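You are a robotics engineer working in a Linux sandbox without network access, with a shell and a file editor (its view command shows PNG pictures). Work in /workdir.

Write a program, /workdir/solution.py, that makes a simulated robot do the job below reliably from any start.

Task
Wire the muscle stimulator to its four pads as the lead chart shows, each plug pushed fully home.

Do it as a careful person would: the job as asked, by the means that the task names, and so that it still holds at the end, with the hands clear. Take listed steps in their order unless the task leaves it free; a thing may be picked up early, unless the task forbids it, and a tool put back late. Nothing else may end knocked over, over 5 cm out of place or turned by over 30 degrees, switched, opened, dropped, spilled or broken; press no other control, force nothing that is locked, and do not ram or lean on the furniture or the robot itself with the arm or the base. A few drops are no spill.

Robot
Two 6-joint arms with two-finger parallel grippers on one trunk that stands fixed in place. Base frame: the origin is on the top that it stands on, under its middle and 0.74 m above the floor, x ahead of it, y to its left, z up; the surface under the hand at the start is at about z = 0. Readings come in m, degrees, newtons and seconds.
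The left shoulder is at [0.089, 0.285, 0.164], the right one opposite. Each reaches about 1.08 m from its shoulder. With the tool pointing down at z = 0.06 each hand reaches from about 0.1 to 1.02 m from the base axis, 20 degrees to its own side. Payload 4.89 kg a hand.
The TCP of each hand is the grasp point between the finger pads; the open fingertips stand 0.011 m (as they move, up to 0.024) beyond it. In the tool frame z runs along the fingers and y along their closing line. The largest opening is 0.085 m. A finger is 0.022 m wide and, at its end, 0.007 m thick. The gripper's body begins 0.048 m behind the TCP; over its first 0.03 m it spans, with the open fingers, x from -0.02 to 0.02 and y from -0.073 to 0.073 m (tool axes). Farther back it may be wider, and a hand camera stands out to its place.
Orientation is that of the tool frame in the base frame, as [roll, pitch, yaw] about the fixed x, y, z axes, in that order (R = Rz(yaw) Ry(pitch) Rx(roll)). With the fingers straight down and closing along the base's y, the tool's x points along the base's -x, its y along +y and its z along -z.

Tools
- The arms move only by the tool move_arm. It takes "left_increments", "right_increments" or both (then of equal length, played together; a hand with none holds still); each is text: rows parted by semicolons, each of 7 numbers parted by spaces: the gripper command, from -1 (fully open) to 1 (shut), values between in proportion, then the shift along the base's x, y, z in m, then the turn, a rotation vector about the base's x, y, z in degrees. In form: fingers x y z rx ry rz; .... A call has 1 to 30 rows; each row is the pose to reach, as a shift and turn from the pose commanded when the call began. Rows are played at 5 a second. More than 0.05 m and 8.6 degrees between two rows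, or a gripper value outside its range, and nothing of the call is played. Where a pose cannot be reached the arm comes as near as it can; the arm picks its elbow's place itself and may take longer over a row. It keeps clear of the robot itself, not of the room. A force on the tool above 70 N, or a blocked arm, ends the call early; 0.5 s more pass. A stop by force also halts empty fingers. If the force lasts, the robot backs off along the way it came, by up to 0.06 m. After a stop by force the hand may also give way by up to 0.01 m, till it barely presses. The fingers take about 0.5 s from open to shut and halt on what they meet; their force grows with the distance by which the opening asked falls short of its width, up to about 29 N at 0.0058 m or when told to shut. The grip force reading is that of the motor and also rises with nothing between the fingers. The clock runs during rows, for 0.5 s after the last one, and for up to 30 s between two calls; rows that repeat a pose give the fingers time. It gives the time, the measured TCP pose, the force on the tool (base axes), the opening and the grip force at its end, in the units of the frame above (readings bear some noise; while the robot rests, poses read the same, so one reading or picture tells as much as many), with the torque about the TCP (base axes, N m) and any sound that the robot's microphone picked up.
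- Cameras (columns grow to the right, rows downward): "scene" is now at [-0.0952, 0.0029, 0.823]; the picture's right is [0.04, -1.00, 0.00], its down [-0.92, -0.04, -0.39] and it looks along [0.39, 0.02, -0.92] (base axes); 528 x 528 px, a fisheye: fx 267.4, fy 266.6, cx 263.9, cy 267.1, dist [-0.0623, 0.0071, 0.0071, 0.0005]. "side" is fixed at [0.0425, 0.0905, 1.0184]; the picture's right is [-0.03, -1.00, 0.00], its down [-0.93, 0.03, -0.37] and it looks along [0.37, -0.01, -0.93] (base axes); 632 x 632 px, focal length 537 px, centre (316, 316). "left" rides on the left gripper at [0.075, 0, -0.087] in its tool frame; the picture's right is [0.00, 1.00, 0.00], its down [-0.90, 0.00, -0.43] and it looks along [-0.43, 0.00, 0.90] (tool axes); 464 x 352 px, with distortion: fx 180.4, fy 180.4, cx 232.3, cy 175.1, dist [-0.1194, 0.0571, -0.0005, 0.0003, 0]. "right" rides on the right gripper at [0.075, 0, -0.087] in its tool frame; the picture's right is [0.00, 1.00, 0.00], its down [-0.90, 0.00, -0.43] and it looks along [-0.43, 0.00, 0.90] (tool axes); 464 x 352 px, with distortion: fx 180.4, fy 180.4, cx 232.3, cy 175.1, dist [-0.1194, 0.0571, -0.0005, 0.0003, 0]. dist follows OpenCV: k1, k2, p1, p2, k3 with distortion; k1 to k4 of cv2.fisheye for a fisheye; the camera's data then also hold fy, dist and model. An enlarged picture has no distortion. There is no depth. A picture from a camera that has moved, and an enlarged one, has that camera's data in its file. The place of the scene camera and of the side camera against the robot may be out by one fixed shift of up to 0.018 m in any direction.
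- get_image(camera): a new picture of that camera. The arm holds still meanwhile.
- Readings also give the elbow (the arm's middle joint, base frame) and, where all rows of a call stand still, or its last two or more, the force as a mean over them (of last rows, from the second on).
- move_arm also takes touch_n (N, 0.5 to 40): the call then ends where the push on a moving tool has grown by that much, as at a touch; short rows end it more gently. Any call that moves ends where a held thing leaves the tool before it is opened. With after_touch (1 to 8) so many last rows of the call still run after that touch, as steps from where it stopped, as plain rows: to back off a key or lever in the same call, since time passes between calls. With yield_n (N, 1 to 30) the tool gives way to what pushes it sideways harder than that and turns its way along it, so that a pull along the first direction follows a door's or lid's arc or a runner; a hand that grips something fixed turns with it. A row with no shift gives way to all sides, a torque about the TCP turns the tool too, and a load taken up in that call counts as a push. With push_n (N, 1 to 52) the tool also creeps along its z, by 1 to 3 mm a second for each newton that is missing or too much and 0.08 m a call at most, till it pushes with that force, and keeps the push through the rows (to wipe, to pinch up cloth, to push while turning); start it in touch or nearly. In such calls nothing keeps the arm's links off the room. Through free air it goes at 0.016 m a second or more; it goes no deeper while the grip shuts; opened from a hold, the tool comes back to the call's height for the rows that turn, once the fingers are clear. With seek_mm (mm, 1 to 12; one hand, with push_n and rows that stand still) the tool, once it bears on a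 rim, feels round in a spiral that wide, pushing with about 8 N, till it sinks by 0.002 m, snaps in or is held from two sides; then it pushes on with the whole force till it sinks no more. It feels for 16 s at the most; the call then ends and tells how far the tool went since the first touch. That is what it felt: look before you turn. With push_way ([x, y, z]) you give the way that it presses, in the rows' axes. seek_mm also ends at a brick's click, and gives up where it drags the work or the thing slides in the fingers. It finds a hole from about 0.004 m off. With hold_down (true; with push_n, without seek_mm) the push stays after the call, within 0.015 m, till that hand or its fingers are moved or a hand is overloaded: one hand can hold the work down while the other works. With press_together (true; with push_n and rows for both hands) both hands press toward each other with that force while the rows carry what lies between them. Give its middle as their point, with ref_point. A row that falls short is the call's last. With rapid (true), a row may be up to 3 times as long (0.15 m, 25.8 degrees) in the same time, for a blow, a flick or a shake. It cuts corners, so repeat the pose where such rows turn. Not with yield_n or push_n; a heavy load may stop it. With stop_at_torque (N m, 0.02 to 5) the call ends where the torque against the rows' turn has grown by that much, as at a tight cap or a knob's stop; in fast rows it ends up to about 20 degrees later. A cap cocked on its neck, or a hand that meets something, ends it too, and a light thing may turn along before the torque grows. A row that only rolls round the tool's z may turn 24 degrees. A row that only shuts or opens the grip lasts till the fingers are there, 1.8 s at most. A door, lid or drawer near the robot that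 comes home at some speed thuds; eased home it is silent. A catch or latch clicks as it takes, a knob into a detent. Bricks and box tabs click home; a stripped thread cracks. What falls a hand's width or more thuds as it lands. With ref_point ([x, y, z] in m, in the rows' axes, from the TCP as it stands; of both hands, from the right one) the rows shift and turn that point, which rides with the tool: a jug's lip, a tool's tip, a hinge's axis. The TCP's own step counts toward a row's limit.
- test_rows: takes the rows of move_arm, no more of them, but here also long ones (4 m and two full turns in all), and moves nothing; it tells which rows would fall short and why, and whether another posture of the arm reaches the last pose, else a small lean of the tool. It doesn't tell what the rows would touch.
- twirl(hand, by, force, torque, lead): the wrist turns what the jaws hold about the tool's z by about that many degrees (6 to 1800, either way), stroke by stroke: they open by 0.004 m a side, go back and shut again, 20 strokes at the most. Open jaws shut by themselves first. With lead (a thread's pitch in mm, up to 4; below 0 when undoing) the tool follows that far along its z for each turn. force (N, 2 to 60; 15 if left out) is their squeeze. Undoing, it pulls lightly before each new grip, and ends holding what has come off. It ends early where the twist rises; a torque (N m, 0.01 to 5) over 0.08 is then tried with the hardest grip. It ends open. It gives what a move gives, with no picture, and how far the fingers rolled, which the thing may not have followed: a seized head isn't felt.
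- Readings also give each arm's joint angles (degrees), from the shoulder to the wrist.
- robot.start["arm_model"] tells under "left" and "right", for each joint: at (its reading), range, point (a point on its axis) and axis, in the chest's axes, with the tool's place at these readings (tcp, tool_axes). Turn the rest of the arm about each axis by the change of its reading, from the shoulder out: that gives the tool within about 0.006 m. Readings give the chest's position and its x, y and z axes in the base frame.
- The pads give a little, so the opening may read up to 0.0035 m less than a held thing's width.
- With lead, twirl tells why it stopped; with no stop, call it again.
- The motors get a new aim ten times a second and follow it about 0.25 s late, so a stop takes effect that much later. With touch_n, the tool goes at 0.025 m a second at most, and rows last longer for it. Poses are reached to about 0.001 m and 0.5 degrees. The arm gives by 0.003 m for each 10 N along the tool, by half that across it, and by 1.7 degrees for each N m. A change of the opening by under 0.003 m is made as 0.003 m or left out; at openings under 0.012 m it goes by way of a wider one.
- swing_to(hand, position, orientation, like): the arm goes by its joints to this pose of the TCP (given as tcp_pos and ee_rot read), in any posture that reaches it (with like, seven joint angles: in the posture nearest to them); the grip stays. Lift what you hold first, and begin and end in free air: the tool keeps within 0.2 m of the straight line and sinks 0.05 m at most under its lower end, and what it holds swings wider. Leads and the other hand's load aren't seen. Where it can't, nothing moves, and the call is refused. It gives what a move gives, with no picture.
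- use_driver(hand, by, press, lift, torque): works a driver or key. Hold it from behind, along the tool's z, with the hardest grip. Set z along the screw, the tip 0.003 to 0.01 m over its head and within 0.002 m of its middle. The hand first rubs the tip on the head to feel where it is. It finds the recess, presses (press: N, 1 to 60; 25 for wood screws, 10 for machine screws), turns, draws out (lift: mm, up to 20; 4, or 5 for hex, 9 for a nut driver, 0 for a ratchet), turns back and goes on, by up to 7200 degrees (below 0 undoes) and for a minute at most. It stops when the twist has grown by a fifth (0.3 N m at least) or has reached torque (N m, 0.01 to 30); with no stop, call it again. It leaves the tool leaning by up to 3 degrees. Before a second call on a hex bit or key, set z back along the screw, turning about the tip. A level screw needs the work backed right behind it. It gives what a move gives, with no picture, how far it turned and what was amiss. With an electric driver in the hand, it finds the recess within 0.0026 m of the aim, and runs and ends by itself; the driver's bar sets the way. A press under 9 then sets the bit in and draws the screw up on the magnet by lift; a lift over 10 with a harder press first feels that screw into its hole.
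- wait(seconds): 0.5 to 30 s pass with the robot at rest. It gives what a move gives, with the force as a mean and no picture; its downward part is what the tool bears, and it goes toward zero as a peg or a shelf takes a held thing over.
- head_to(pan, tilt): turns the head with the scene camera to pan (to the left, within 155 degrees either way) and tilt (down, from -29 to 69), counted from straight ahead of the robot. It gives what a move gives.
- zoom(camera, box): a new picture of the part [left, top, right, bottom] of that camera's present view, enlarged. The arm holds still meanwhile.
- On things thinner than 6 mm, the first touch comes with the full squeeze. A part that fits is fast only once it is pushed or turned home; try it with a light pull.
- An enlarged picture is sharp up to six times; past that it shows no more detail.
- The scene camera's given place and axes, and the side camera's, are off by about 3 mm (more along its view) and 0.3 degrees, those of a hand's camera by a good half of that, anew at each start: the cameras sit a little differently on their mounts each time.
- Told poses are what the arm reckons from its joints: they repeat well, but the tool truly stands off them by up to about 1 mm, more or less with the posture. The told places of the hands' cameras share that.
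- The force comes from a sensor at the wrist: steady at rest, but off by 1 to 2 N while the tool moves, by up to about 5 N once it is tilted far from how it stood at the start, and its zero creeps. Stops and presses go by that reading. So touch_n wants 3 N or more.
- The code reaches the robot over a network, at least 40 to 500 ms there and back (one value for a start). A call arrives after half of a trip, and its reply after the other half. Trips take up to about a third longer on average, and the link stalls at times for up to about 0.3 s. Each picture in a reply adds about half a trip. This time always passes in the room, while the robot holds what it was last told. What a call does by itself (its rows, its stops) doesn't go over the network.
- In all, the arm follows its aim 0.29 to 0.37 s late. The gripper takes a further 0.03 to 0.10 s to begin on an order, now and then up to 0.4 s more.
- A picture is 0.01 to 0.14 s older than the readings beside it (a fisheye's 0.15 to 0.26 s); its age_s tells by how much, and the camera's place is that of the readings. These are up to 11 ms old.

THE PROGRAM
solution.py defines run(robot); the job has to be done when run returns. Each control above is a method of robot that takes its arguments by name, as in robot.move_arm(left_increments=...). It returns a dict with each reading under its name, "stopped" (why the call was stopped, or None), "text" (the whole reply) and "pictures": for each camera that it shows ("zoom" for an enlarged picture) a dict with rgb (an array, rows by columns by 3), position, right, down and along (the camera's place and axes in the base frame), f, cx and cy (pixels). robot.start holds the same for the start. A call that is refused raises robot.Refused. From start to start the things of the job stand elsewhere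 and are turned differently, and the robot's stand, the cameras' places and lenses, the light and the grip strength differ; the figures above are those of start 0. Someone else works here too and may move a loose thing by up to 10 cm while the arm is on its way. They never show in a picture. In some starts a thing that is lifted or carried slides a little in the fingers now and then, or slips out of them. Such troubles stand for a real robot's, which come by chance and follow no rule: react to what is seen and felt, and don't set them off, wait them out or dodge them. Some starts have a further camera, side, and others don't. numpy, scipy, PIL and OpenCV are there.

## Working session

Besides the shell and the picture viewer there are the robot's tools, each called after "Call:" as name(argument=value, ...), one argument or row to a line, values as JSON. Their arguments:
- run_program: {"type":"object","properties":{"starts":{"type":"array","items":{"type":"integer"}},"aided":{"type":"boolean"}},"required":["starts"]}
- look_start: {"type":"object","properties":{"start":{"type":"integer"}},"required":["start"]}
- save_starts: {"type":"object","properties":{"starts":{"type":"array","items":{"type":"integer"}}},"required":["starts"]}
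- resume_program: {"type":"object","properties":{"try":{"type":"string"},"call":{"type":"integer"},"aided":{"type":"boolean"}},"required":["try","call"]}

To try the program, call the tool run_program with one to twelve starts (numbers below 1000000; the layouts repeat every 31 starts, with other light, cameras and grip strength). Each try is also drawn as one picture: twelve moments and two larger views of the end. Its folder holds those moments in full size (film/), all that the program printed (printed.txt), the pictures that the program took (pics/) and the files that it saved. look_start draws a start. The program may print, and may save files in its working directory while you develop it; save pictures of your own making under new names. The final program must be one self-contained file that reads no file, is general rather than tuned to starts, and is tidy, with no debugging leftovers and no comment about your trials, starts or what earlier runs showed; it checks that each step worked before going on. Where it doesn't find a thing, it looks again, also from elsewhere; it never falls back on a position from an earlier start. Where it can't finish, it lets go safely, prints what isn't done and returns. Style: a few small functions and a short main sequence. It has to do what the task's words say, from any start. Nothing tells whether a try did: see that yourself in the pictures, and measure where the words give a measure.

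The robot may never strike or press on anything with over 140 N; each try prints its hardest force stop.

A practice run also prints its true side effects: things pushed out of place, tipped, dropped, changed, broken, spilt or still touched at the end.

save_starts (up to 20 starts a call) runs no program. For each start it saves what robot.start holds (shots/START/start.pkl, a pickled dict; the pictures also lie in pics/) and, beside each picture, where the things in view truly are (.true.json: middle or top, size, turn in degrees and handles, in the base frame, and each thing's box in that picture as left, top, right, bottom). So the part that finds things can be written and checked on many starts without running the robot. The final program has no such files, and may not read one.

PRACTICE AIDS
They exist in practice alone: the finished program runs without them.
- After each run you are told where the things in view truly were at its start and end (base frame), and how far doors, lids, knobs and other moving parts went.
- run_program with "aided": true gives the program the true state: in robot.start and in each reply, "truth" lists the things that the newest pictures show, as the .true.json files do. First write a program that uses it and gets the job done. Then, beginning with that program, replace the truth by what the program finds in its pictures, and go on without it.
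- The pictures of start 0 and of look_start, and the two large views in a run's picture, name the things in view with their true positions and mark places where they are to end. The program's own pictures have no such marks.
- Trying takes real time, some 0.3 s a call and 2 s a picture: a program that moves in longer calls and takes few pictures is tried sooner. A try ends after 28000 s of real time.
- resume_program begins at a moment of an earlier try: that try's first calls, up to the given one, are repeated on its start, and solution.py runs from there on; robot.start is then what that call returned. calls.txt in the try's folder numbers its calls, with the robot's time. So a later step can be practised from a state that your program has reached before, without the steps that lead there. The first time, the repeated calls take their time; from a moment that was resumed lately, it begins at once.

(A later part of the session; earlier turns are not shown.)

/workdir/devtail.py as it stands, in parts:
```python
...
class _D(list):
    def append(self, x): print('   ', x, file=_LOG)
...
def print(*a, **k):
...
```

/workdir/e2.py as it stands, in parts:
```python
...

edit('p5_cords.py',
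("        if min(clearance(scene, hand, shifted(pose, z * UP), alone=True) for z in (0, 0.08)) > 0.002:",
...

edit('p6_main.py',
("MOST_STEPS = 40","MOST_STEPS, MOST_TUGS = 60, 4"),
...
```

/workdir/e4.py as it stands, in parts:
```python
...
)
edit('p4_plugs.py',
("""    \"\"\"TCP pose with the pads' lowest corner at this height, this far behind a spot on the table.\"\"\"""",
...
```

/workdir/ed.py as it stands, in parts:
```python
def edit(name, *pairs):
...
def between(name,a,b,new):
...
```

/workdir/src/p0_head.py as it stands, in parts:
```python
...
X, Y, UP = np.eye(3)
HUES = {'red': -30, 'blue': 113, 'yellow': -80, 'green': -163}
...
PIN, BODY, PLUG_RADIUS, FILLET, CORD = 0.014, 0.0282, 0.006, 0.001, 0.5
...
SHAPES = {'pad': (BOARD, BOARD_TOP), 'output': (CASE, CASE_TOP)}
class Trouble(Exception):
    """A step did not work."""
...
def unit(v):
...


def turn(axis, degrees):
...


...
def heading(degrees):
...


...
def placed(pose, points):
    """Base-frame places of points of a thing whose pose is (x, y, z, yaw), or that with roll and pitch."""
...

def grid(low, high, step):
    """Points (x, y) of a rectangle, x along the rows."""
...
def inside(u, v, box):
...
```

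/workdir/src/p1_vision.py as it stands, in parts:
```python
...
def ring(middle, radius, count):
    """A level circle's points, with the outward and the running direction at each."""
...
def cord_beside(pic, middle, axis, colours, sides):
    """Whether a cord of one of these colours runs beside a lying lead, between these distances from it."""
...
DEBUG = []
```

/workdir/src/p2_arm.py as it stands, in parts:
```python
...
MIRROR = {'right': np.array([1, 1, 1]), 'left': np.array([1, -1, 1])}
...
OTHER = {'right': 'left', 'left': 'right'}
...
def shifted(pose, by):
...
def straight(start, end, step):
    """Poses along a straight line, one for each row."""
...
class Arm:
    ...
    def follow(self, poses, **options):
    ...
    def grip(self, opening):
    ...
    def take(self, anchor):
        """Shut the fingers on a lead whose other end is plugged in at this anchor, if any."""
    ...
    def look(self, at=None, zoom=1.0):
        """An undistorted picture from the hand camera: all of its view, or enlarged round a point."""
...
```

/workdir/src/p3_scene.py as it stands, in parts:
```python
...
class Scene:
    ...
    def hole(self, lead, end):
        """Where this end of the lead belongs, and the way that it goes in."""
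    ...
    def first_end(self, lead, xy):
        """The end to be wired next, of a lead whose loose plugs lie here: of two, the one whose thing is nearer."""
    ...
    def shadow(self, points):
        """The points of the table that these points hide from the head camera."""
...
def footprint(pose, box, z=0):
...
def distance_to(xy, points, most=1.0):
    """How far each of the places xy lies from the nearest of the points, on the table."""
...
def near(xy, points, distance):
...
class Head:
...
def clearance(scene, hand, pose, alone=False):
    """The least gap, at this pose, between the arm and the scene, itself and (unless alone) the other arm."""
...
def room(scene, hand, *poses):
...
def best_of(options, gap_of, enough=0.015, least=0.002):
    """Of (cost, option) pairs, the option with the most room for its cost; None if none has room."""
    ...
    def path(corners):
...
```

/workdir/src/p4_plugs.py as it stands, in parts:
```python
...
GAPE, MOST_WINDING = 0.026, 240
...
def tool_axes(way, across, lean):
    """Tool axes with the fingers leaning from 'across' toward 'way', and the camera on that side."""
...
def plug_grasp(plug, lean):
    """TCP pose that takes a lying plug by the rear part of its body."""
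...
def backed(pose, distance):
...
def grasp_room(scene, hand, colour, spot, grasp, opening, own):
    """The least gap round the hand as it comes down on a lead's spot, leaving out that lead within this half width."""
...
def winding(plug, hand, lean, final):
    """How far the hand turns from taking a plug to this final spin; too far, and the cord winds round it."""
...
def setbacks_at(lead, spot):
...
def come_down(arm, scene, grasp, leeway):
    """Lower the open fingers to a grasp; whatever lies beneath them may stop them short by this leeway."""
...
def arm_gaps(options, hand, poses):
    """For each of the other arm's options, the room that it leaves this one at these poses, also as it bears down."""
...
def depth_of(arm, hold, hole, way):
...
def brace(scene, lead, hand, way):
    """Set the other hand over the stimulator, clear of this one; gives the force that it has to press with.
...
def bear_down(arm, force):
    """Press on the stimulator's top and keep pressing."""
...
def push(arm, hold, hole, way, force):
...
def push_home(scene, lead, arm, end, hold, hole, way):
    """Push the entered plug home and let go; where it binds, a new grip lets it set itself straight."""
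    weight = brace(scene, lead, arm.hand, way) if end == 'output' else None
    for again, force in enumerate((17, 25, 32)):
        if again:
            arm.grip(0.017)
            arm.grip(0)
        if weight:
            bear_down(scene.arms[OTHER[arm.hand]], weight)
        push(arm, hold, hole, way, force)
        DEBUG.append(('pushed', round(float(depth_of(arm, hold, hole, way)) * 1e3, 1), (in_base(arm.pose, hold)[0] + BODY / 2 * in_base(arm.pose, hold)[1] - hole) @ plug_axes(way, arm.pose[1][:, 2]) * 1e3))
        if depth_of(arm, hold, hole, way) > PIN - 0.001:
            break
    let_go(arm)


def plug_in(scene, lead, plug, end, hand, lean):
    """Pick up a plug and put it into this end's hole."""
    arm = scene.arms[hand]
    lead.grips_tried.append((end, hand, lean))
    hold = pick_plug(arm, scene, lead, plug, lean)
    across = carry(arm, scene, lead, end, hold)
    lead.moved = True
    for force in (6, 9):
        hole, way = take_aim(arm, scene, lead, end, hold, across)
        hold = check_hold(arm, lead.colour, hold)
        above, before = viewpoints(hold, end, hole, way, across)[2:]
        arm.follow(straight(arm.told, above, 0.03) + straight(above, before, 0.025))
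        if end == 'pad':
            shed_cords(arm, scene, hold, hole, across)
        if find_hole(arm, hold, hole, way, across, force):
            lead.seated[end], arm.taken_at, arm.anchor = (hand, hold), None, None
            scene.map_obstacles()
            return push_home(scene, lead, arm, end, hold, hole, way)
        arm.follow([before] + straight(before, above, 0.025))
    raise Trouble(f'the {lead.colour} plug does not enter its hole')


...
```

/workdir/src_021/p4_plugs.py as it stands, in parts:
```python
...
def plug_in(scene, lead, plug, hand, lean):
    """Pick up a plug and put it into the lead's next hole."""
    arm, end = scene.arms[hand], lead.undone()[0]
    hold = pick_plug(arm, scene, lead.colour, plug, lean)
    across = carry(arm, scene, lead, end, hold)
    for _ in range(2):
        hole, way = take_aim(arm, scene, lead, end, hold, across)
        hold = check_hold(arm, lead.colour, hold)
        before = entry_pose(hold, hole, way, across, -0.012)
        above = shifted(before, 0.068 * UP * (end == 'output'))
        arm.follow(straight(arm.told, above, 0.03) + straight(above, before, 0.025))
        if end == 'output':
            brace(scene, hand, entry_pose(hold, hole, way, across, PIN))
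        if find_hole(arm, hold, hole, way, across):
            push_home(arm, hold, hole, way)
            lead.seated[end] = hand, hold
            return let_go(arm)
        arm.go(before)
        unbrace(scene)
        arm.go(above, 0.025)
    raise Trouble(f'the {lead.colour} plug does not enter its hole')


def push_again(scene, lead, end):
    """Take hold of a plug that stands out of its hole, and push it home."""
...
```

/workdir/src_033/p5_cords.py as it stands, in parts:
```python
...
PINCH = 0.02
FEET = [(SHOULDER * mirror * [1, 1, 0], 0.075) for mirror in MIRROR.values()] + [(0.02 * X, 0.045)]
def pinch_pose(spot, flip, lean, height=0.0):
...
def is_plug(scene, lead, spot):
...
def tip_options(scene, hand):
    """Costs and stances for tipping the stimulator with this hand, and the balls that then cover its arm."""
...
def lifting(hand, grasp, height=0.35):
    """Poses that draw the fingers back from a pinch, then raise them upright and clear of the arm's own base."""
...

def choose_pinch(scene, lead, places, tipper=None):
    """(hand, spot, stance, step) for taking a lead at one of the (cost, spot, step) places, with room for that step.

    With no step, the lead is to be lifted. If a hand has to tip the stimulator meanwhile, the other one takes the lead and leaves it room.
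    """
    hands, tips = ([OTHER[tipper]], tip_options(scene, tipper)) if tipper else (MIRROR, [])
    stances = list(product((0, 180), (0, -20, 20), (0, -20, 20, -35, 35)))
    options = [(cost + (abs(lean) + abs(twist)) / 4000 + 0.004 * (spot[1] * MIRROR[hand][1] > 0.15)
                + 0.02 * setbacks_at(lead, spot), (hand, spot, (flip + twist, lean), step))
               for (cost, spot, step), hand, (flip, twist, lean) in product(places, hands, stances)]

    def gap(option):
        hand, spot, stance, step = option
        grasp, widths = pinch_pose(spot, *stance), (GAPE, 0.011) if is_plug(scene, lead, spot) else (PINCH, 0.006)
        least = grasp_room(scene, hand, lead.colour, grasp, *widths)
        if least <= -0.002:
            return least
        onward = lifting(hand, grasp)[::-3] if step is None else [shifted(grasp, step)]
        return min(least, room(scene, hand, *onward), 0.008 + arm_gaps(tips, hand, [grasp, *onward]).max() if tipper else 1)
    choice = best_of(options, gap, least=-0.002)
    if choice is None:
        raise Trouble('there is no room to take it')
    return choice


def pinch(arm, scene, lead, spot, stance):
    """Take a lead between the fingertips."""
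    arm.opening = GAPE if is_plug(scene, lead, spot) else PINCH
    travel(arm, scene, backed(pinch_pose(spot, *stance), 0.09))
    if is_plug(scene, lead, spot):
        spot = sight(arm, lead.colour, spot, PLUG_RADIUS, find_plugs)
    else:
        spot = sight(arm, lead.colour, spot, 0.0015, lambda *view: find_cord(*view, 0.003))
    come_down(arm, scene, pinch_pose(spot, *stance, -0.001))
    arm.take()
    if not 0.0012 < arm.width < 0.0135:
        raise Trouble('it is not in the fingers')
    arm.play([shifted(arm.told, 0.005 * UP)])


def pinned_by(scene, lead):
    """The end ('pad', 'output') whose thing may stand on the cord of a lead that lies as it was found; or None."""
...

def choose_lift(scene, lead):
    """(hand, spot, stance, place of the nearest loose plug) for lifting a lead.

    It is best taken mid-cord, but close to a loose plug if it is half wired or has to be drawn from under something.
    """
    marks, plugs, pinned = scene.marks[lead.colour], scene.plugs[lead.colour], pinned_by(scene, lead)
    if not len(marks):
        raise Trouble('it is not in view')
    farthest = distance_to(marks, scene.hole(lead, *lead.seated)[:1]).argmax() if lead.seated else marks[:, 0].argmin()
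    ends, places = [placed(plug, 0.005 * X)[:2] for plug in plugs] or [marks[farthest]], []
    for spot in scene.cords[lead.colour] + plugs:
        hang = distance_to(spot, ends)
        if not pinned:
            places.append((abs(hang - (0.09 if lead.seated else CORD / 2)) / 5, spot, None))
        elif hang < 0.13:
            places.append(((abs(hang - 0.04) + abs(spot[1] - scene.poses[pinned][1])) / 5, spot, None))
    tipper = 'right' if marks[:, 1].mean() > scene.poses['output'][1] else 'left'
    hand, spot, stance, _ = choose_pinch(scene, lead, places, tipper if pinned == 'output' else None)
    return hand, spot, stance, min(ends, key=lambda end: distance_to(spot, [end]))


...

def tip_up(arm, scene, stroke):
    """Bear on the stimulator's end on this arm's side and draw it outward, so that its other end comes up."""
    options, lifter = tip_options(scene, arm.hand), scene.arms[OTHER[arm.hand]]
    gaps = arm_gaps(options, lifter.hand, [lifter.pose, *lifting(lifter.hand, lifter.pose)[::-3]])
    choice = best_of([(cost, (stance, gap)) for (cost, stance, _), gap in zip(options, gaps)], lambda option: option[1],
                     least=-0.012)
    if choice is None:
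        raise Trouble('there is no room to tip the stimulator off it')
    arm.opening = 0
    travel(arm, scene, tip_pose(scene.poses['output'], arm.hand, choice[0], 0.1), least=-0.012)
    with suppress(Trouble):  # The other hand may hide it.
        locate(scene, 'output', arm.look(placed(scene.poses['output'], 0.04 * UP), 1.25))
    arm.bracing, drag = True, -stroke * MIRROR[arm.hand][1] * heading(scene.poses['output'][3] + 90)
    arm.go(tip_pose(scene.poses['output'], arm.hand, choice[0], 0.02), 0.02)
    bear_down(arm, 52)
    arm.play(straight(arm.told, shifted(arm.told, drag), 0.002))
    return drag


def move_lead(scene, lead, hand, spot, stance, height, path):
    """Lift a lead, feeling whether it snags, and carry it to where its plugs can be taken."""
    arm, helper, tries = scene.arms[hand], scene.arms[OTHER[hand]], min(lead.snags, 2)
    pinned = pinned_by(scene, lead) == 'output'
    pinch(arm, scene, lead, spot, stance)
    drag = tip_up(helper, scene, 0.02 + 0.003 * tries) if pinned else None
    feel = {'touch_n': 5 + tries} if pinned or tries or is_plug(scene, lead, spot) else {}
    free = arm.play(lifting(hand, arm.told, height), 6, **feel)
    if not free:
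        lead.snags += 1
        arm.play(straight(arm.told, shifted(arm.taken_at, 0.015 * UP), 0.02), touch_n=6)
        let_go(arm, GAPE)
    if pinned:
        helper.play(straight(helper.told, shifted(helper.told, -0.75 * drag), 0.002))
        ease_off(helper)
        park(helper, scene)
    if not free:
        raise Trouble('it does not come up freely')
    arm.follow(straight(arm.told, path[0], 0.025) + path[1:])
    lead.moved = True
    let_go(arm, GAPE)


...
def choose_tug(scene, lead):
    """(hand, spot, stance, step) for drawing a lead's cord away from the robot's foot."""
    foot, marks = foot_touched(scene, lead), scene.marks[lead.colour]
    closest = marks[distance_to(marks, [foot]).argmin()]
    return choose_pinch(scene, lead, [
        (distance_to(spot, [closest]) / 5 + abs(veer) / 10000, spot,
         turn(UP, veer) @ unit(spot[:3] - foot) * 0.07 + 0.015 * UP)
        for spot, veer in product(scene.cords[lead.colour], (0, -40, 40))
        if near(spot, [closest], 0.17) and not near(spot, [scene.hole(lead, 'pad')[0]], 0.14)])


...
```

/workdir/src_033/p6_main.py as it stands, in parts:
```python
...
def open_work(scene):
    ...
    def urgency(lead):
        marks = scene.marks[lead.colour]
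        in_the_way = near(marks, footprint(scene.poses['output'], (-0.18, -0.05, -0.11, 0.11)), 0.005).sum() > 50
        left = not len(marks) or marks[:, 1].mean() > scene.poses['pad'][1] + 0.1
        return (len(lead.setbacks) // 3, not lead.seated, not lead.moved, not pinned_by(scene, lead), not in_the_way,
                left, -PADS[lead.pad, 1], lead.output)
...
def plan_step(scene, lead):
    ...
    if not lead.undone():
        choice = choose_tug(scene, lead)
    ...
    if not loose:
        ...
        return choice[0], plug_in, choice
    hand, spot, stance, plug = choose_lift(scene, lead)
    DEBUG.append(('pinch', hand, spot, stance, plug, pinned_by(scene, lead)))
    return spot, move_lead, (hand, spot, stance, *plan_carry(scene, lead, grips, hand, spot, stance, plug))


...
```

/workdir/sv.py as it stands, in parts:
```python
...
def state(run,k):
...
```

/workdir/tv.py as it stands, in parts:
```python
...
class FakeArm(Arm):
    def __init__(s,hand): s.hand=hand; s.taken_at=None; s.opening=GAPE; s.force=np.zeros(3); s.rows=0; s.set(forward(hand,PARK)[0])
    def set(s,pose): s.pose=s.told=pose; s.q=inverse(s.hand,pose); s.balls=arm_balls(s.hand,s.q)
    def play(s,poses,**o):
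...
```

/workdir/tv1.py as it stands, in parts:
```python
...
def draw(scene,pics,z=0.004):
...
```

```bash
cd /workdir && cat > e5.py <<'E'
from ed import *
edit('p4_plugs.py',
("""    weight = brace(scene, lead, arm.hand, way) if end == 'output' else None
    for again, force in enumerate((17, 25, 32)):
        if again:
            arm.grip(0.017)
            arm.grip(0)
        if weight:
            bear_down(scene.arms[OTHER[arm.hand]], weight)
        push(arm, hold, hole, way, force)
""","""    if end == 'output':
        arm.taken_at = None
        weight = brace(scene, lead, arm.hand, way)
    for again, force in enumerate((17, 25, 32)):
        if again:
            arm.grip(0.017)
            arm.grip(0)
        if end == 'output':
            bear_down(scene.arms[OTHER[arm.hand]], weight)
        push(arm, hold, hole, way, force)
        if end == 'pad' and depth_of(arm, hold, hole, way) < 0.0065:
            raise Trouble(f'the {lead.colour} plug stands beside its hole')
"""),
("lead.seated[end], arm.taken_at, arm.anchor = (hand, hold), None, None","lead.seated[end] = hand, hold"))
edit('p5_cords.py',
("""def choose_pinch(scene, lead, places, tipper=None):
    \"\"\"(hand, spot, stance, step) for taking a lead at one of the (cost, spot, step) places, with room for that step.

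    With no step, the lead is to be lifted. If a hand has to tip the stimulator meanwhile, the other one takes the lead and leaves it room.
    \"\"\"
    hands, tips = ([OTHER[tipper]], tip_options(scene, tipper)) if tipper else (MIRROR, [])
    stances = list(product((0, 180), (0, -20, 20), (0, -20, 20, -35, 35)))
    options = [(cost + (abs(lean) + abs(twist)) / 4000 + 0.004 * (spot[1] * MIRROR[hand][1] > 0.15)
                + 0.02 * setbacks_at(lead, spot), (hand, spot, (flip + twist, lean), step))
               for (cost, spot, step), hand, (flip, twist, lean) in product(places, hands, stances)]

    def gap(option):
        hand, spot, stance, step = option
        grasp, widths = pinch_pose(spot, *stance), (GAPE, 0.011) if is_plug(scene, lead, spot) else (PINCH, 0.006)
        least = grasp_room(scene, hand, lead.colour, grasp, *widths)
        if least <= -0.002:
            return least
        onward = lifting(hand, grasp)[::-3] if step is None else [shifted(grasp, step)]
        return min(least, room(scene, hand, *onward), 0.008 + arm_gaps(tips, hand, [grasp, *onward]).max() if tipper else 1)
    choice = best_of(options, gap, least=-0.002)
    if choice is None:
        raise Trouble('there is no room to take it')
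    return choice
""","""def pinches(scene, lead, places, onward, tipper=None):
    \"\"\"Unlike ways (hand, spot, stance, note) of taking a lead at one of the (cost, spot, note) places, the best first.

    The hand also needs room at the poses that onward gives for it. If a hand has to tip the stimulator meanwhile,
    the other one takes the lead and leaves it room.
    \"\"\"
    hands, tips = ([OTHER[tipper]], tip_options(scene, tipper)) if tipper else (MIRROR, [])
    stances = list(product((0, 180), (0, -20, 20), (0, -20, 20, -35, 35)))
    options = [(cost + (abs(lean) + abs(twist)) / 4000 + 0.004 * (spot[1] * MIRROR[hand][1] > 0.15)
                + 0.02 * setbacks_at(lead, spot), (hand, spot, (flip + twist, lean), note))
               for (cost, spot, note), hand, (flip, twist, lean) in product(places, hands, stances)]

    def gap(option):
        hand, spot, stance, note = option
        grasp, widths = pinch_pose(spot, *stance), (GAPE, 0.011) if is_plug(scene, lead, spot) else (PINCH, 0.006)
        least = grasp_room(scene, hand, lead.colour, spot, grasp, *widths)
        if least <= -0.002:
            return least
        poses = onward(hand, grasp, note)
        return min(least, room(scene, hand, *poses), 0.008 + arm_gaps(tips, hand, [grasp, *poses]).max() if tipper else 1)

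    def alike(a, b):
        return a[0] == b[0] and near(a[1], [b[1]], 0.04) and heading(a[1][3] + a[2][0]) @ heading(b[1][3] + b[2][0]) > 0
    while choice := best_of(options, gap, least=-0.002):
        yield choice
        options = [pair for pair in options if not alike(pair[1], choice)]
"""),
("""    come_down(arm, scene, pinch_pose(spot, *stance, -0.001))
    arm.take()
""","""    come_down(arm, scene, pinch_pose(spot, *stance, -0.001), 0.0105)
    middle, others = spot[:3] + 0.003 * UP, [colour for colour in HUES if colour != lead.colour]
    if cord_beside(arm.look(middle, 4.5), middle, heading(spot[3] + stance[0]), others, (0, arm.opening / 2)):
        raise Trouble('another cord lies between the fingers')
    arm.take(scene.anchor(lead))
"""))
between('p5_cords.py','def choose_lift(','def tip_up(','''def along_cord(start, spots, longest, limit):
    """The length of the shortest chain of links, each about in line with the cord, from a start to each spot."""
    poses = np.array([start, *spots])
    links = poses[:, None, :2] - poses[:, :2]
    lengths = np.linalg.norm(links, axis=-1)
    askew = abs(links[..., 0] * np.cos(np.radians(poses[:, 3])) + links[..., 1] * np.sin(np.radians(poses[:, 3]))) < 0.75 * lengths
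    askew[0] &= np.isfinite(start[3])
    return dijkstra(lengths * ~(askew | askew.T) * (lengths < longest), indices=0, limit=limit)[1:]


def loose_end_places(scene, lead):
    """(cost, spot, hang) for lifting a half-wired lead; hang is the most cord that can lie beyond the spot."""
    spots, plugs, anchor = scene.cords[lead.colour], scene.plugs[lead.colour], scene.anchor(lead)
    runs = 0.85 * along_cord(np.r_[scene.shadow(anchor), 0, np.nan], spots, 0.1, CORD)
    hangs = CORD - np.where(np.isfinite(runs), runs, distance_to(np.reshape(spots, (-1, 4)), [anchor]))
    for plug in plugs:
        hangs = np.minimum(hangs, 0.02 + along_cord(np.r_[placed(plug, -0.02 * X), plug[3]], spots, 0.032, 0.14))
    return [(0, plug, 0) for plug in plugs] + [(0.01 + hang / 6, spot, hang) for spot, hang in zip(spots, hangs) if hang < 0.3]


def lift_places(scene, lead, pinned):
    """(cost, spot, hang) for lifting a loose lead: mid-cord, but close to a plug if it has to be drawn from under something."""
    marks, plugs = scene.marks[lead.colour], scene.plugs[lead.colour]
    ends, places = [placed(plug, 0.005 * X)[:2] for plug in plugs] or [marks[marks[:, 0].argmin()]], []
    for spot in scene.cords[lead.colour] + plugs:
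        hang = min(distance_to(spot, ends), CORD / 2)
        if not pinned:
            places.append(((CORD / 2 - hang) / 5, spot, hang))
        elif hang < 0.13:
            places.append(((abs(hang - 0.04) + abs(spot[1] - scene.poses[pinned][1])) / 5, spot, hang))
    return places


def free_places(scene, lead, length, farthest):
    """(cost, place) pairs: free places for the plugs of a lead whose cord is laid out along the place's heading."""
    hard = np.vstack([scene.clutter] + [ring(foot, radius, 24)[0][:, :2] for foot, radius in FEET]
                     + [footprint(scene.poses[end], box)[:, :2] for end, (box, _) in SHAPES.items()])
    soft = np.vstack([marks for colour, marks in scene.marks.items() if colour != lead.colour])
    xy = grid((0.14, -0.34), (0.56, 0.9), 0.025).reshape(-1, 2)
    yaws = np.arange(-180, 180, 15) if lead.seated else np.arange(-120, 121, 15)
    holes = [scene.hole(lead, next(iter(lead.seated), None) or scene.first_end(lead, spot))[0][:2] for spot in xy]
    far, costs = np.linalg.norm(xy - holes, axis=1), []
    for yaw in yaws:
        if lead.seated:  # The cord should run on toward its seated end, and not double back over the plug.
            course = (1 - unit(holes - xy) @ heading(yaw)[:2]) / 30 + np.maximum(0.27 - far, 0) / 6
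        else:
            course = np.maximum(far - 0.25, 0) / 10 + abs(yaw) / 30000
        line = xy[:, None] + np.linspace(-0.035, length + 0.02, 10)[:, None] * heading(yaw)[:2]
        gaps = [distance_to(line, points, 0.1) for points in (hard, soft)]
        plugs, cord = np.minimum(*gaps)[:, :3].min(1), gaps[0].min(1)
        surveyed = inside(line[..., 0], line[..., 1], (0.07, 0.64, -0.46, min(scene.wall, 1) - 0.05)).all(1)
        costs.append(np.where((plugs > 0.025) & (cord > 0.015) & (far < farthest) & surveyed, 0, np.inf)
                     + np.maximum(0.075 - plugs, 0) + np.maximum(0.06 - cord, 0) / 2
                     + np.maximum(0.04 - gaps[1], 0).mean(1) / 3 + course)
    return sorted([(row[k], np.r_[spot, 0, yaws[k]]) for spot, row in zip(xy, np.transpose(costs))
                   for k in row.argsort()[:7:2] if row[k] < np.inf], key=lambda pair: pair[0])


def takeable(scene, place, grips):
    """The share of the plugs that one of these grips could take, of those that come to lie about at this place."""
    plugs = [place + [*aside * heading(place[3] + 90), 180 + twist] for aside, twist in product((-0.03, 0.03), (-30, 30))]
    return np.mean([any(winding(plug, hand, lean, final) < MOST_WINDING - 10
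                        and all(clearance(scene, hand, backed(plug_grasp(plug, lean), back)) > 0.003 for back in (0, 0.09))
                        for _, hand, lean, final in grips) for plug in plugs])


def landings(scene, lead, grips, start, places):
    """(cost, place) pairs: of the free places, some good ones near the start where the lead's plugs could be taken."""
    found = []
    for cost, place in places:
        if len(found) > 40 and cost > sorted(pair[0] for pair in found)[20]:
            break
        shares = {end: takeable(scene, place, choices) for end, choices in grips.items()}
        if shares[scene.first_end(lead, place)]:
            found.append((cost + 0.04 * sum(1 - share for share in shares.values()) + distance_to(place, [start]) / 60, place))
    return found


def laying(drop):
    """The hand's way, from the place where a hanging plug is set down, that lays out the cord above it."""
    if drop < 0.35:
        return np.array([[0, 0, drop + 0.04], [drop + 0.02, 0, 0.034 if drop else 0.028]])
    return np.array([[0, 0.03, drop + 0.04], [0.22, 0.03, drop - 0.18], [0.22, -0.03, drop - 0.23], [CORD - drop, -0.03, 0.036]])


def leashed(poses, anchor, reach):
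    """The poses, each drawn toward the anchor, if there is one, till it is within this reach."""
    if anchor is None:
        return poses
    return [(anchor + (p - anchor) * min(reach / np.linalg.norm(p - anchor), 1), R) for p, R in poses]


def plan_carry(scene, lead, grips, hand, spot, stance, hang):
    """How high to lift a pinched lead, and poses that then carry it and lay it out where its plugs can be taken; or None."""
    grasp, anchor, reach = pinch_pose(spot, *stance), scene.anchor(lead), CORD - hang - 0.04
    drop = min(hang, 0.14) if lead.seated else CORD - hang
    tops = leashed([lifting(hand, grasp, z)[-1] for z in (min(drop + 0.21, 0.62), min(drop + 0.15, 0.54), 0.35)], anchor, reach)
    top, steps = next((pose for pose in tops if clearance(scene, hand, pose) > 0), tops[-1]), laying(drop)
    plug = min(scene.plugs[lead.colour], key=lambda plug: distance_to(spot, [plug]), default=None)
    if plug is None or hang > 0.15:
        sides = {90: 0, -90: 0}
    else:
        ahead = heading(plug[3]) if plug is spot else plug[:3] - spot[:3]
        facing = 180 * int(ahead @ heading(spot[3] + stance[0]) > 0)
        sides = {facing: 0} if hang < 0.02 else {facing: 0, facing - 45: 0.003, facing + 45: 0.003, 90: 0.01, -90: 0.01}

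    def corners(place, side):
        R = tool_axes(heading(place[3] + side), -UP, 0)
        return leashed([(p, R) for p in placed(place, [[*steps[0, :2], min(top[0][2], 0.54)], *steps])], anchor, reach)

    def poses(option):
        return [pose for a, b in zip([top, *corners(*option)], corners(*option)) for pose in straight(a, b, 0.025)]
    farthest = np.sqrt(max(reach ** 2 - drop ** 2, 0.22 ** 2)) if lead.seated else 1
    places = (pair for pair in free_places(scene, lead, steps[:, 0].max(), min(farthest, 0.42))
              if any(room(scene, hand, *corners(pair[1], side)) > 0.002 for side in sides))
    choice = best_of([(cost + sides[side] + abs((place[3] + side - spot[3] - stance[0] + 180) % 360 - 180) / 30000, (place, side))
                      for cost, place in landings(scene, lead, grips, spot, places) for side in sides],
                     lambda option: room(scene, hand, *poses(option)[::-2]))
    DEBUG.append(('landing', hand, spot, stance, hang, choice))
    return choice and (top[0][2], poses(choice))


def plan_move(scene, lead, grips):
    """(hand, spot, stance, hang, height, poses) for carrying a lead to where its loose plugs can be taken."""
    marks, pinned, anchor = scene.marks[lead.colour], pinned_by(scene, lead), scene.anchor(lead)
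    if not len(marks):
        raise Trouble('it is not in view')
    places = loose_end_places(scene, lead) if lead.seated else lift_places(scene, lead, pinned)
    tipper = 'right' if marks[:, 1].mean() > scene.poses['output'][1] else 'left'

    def onward(hand, grasp, hang):
        return leashed(lifting(hand, grasp, 0.25 if lead.seated else 0.35)[::-3], anchor, CORD - hang)
    for choice in islice(pinches(scene, lead, places, onward, tipper if pinned == 'output' else None), 5):
        if carrying := plan_carry(scene, lead, grips, *choice):
            return *choice, *carrying
    raise Trouble('there is no room to move it')


''')
edit('p5_cords.py',
("def move_lead(scene, lead, hand, spot, stance, height, path):","def move_lead(scene, lead, hand, spot, stance, hang, height, path):"),
("""    feel = {'touch_n': 5 + tries} if pinned or tries or is_plug(scene, lead, spot) else {}
    free = arm.play(lifting(hand, arm.told, height), 6, **feel)
""","""    feel = {'touch_n': 5 + tries} if pinned or tries or lead.seated or is_plug(scene, lead, spot) else {}
    free = arm.play(leashed(lifting(hand, arm.told, height), arm.anchor, CORD - hang), 6, **feel)
"""),
("""    arm.follow(straight(arm.told, path[0], 0.025) + path[1:])
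""","""    arm.follow(straight(arm.told, path[0], 0.025) + path[1:], **feel if lead.seated and hang else {})
"""),
("""    return choose_pinch(scene, lead, [
        (distance_to(spot, [closest]) / 5 + abs(veer) / 10000, spot,
         turn(UP, veer) @ unit(spot[:3] - foot) * 0.07 + 0.015 * UP)
        for spot, veer in product(scene.cords[lead.colour], (0, -40, 40))
        if near(spot, [closest], 0.17) and not near(spot, [scene.hole(lead, 'pad')[0]], 0.14)])
""","""    places = [(distance_to(spot, [closest]) / 5 + abs(veer) / 10000, spot,
               turn(UP, veer) @ unit(spot[:3] - foot) * 0.07 + 0.015 * UP)
              for spot, veer in product(scene.cords[lead.colour], (0, -40, 40))
              if near(spot, [closest], 0.17) and not near(spot, [scene.hole(lead, 'pad')[0]], 0.14)]
    for choice in pinches(scene, lead, places, lambda _, grasp, step: [shifted(grasp, step)]):
        return choice
    raise Trouble('there is no room to take it')
"""))
edit('p6_main.py',
("""    hand, spot, stance, plug = choose_lift(scene, lead)
    DEBUG.append(('pinch', hand, spot, stance, plug, pinned_by(scene, lead)))
    return spot, move_lead, (hand, spot, stance, *plan_carry(scene, lead, grips, hand, spot, stance, plug))
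""","""    choice = plan_move(scene, lead, grips)
    return choice[1], move_lead, choice
"""),
("len(lead.setbacks) // 3","len(lead.setbacks) // 4"))
E
python e5.py && sed -i 's/s.hand=hand; s.taken_at=None;/s.hand=hand; s.taken_at=s.anchor=None; s.bracing=False; s.width=0.012;/' tv.py && cat > hw.py <<'E'
# collect all half-wired states from the logs
from sv import *
import pickle
out=[]
for run in sys.argv[1:]:
    L=[l for l in open(f'runs/{run}/log.txt') if "'work'" in l]
    for k,l in enumerate(L,1):
        m=re.search(r"'work', '(\w+)', \['(\w+)'\], '(plug_in|move_lead)'",l)
        if m:
            try: sc,pics=state(run,k)
            except Exception as e: print(run,k,e); continue
            lead=next(x for x in sc.leads if x.colour==m[1])
            if len(lead.seated)!=1: print(run,k,'seated?',lead.seated); continue
            im=draw(sc,pics); sc.arms=None; sc.first=None; sc.obstacles=None
            out.append(dict(run=run,k=k,colour=m[1],act=m[3],seated={x.colour:list(x.seated) for x in sc.leads},im=im,**{a:getattr(sc,a) for a in ('eye','poses','wall','clutter','marks','cords','plugs')}))
pickle.dump(out,open(f'hw_{sys.argv[1]}.pkl','wb')); print(len(out))
E
python hw.py 028_start1 028_start14 028_start6 028_start8 030_start14 > /tmp/a.txt 2>&1 & python hw.py 030_start3 030_start5 030_start6 033_start14 033_start20 033_start4 033_start9 > /tmp/b.txt 2>&1; wait; cat /tmp/a.txt /tmp/b.txt
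```

```text
028_start8 13 seated? {}
48
34
```

```bash
cd /workdir && ls && wc -l src/*.py && cat build.sh
```

```text
__pycache__
br.py
build.sh
cal.py
cal2.py
cb.py
cb2.py
devlib.py
devtail.py
e2.py
e3.py
e4.py
e5.py
ed.py
fitc.py
fz.py
held.py
hp.py
hw.py
hw_028_start1.pkl
hw_030_start3.pkl
ko.py
ko2.py
ko3.py
ko4.py
ko5.py
lay.pkl
lg.sh
meas.py
mm.py
mont.py
pics
pl.py
plan.py
pm.py
pm2.py
reach.py
rect.py
runs
seat.py
seat2.py
seg.py
seg.sh
shots
sl.py
solution.py
src
src_021
src_022
src_023
src_028
src_030
src_033
st.py
st1.py
st2.py
st3.py
st4.py
start0
sv.py
sw.py
sw2.py
t1.py
t10.py
t11.py
t12.py
t2.py
t3.py
t4.py
t5.py
t6.py
t7.py
t8.py
t9.py
tab.py
tb.py
tm.py
tv.py
tv1.py
v
vz.py
wk.sh
zz.py
   83 src/p0_head.py
  367 src/p1_vision.py
  191 src/p2_arm.py
  332 src/p3_scene.py
  445 src/p4_plugs.py
  339 src/p5_cords.py
  133 src/p6_main.py
 1890 total
#!/bin/bash
# build.sh [final | trialfile]
cd /workdir
if [ "$1" = final ]; then cat src/p[0-8]*.py | grep -v DEBUG | cat -s > /dev/null; python strip.py; else cat src/p[0-8]*.py $1 devtail.py > solution.py; fi
python -m py_compile solution.py
```

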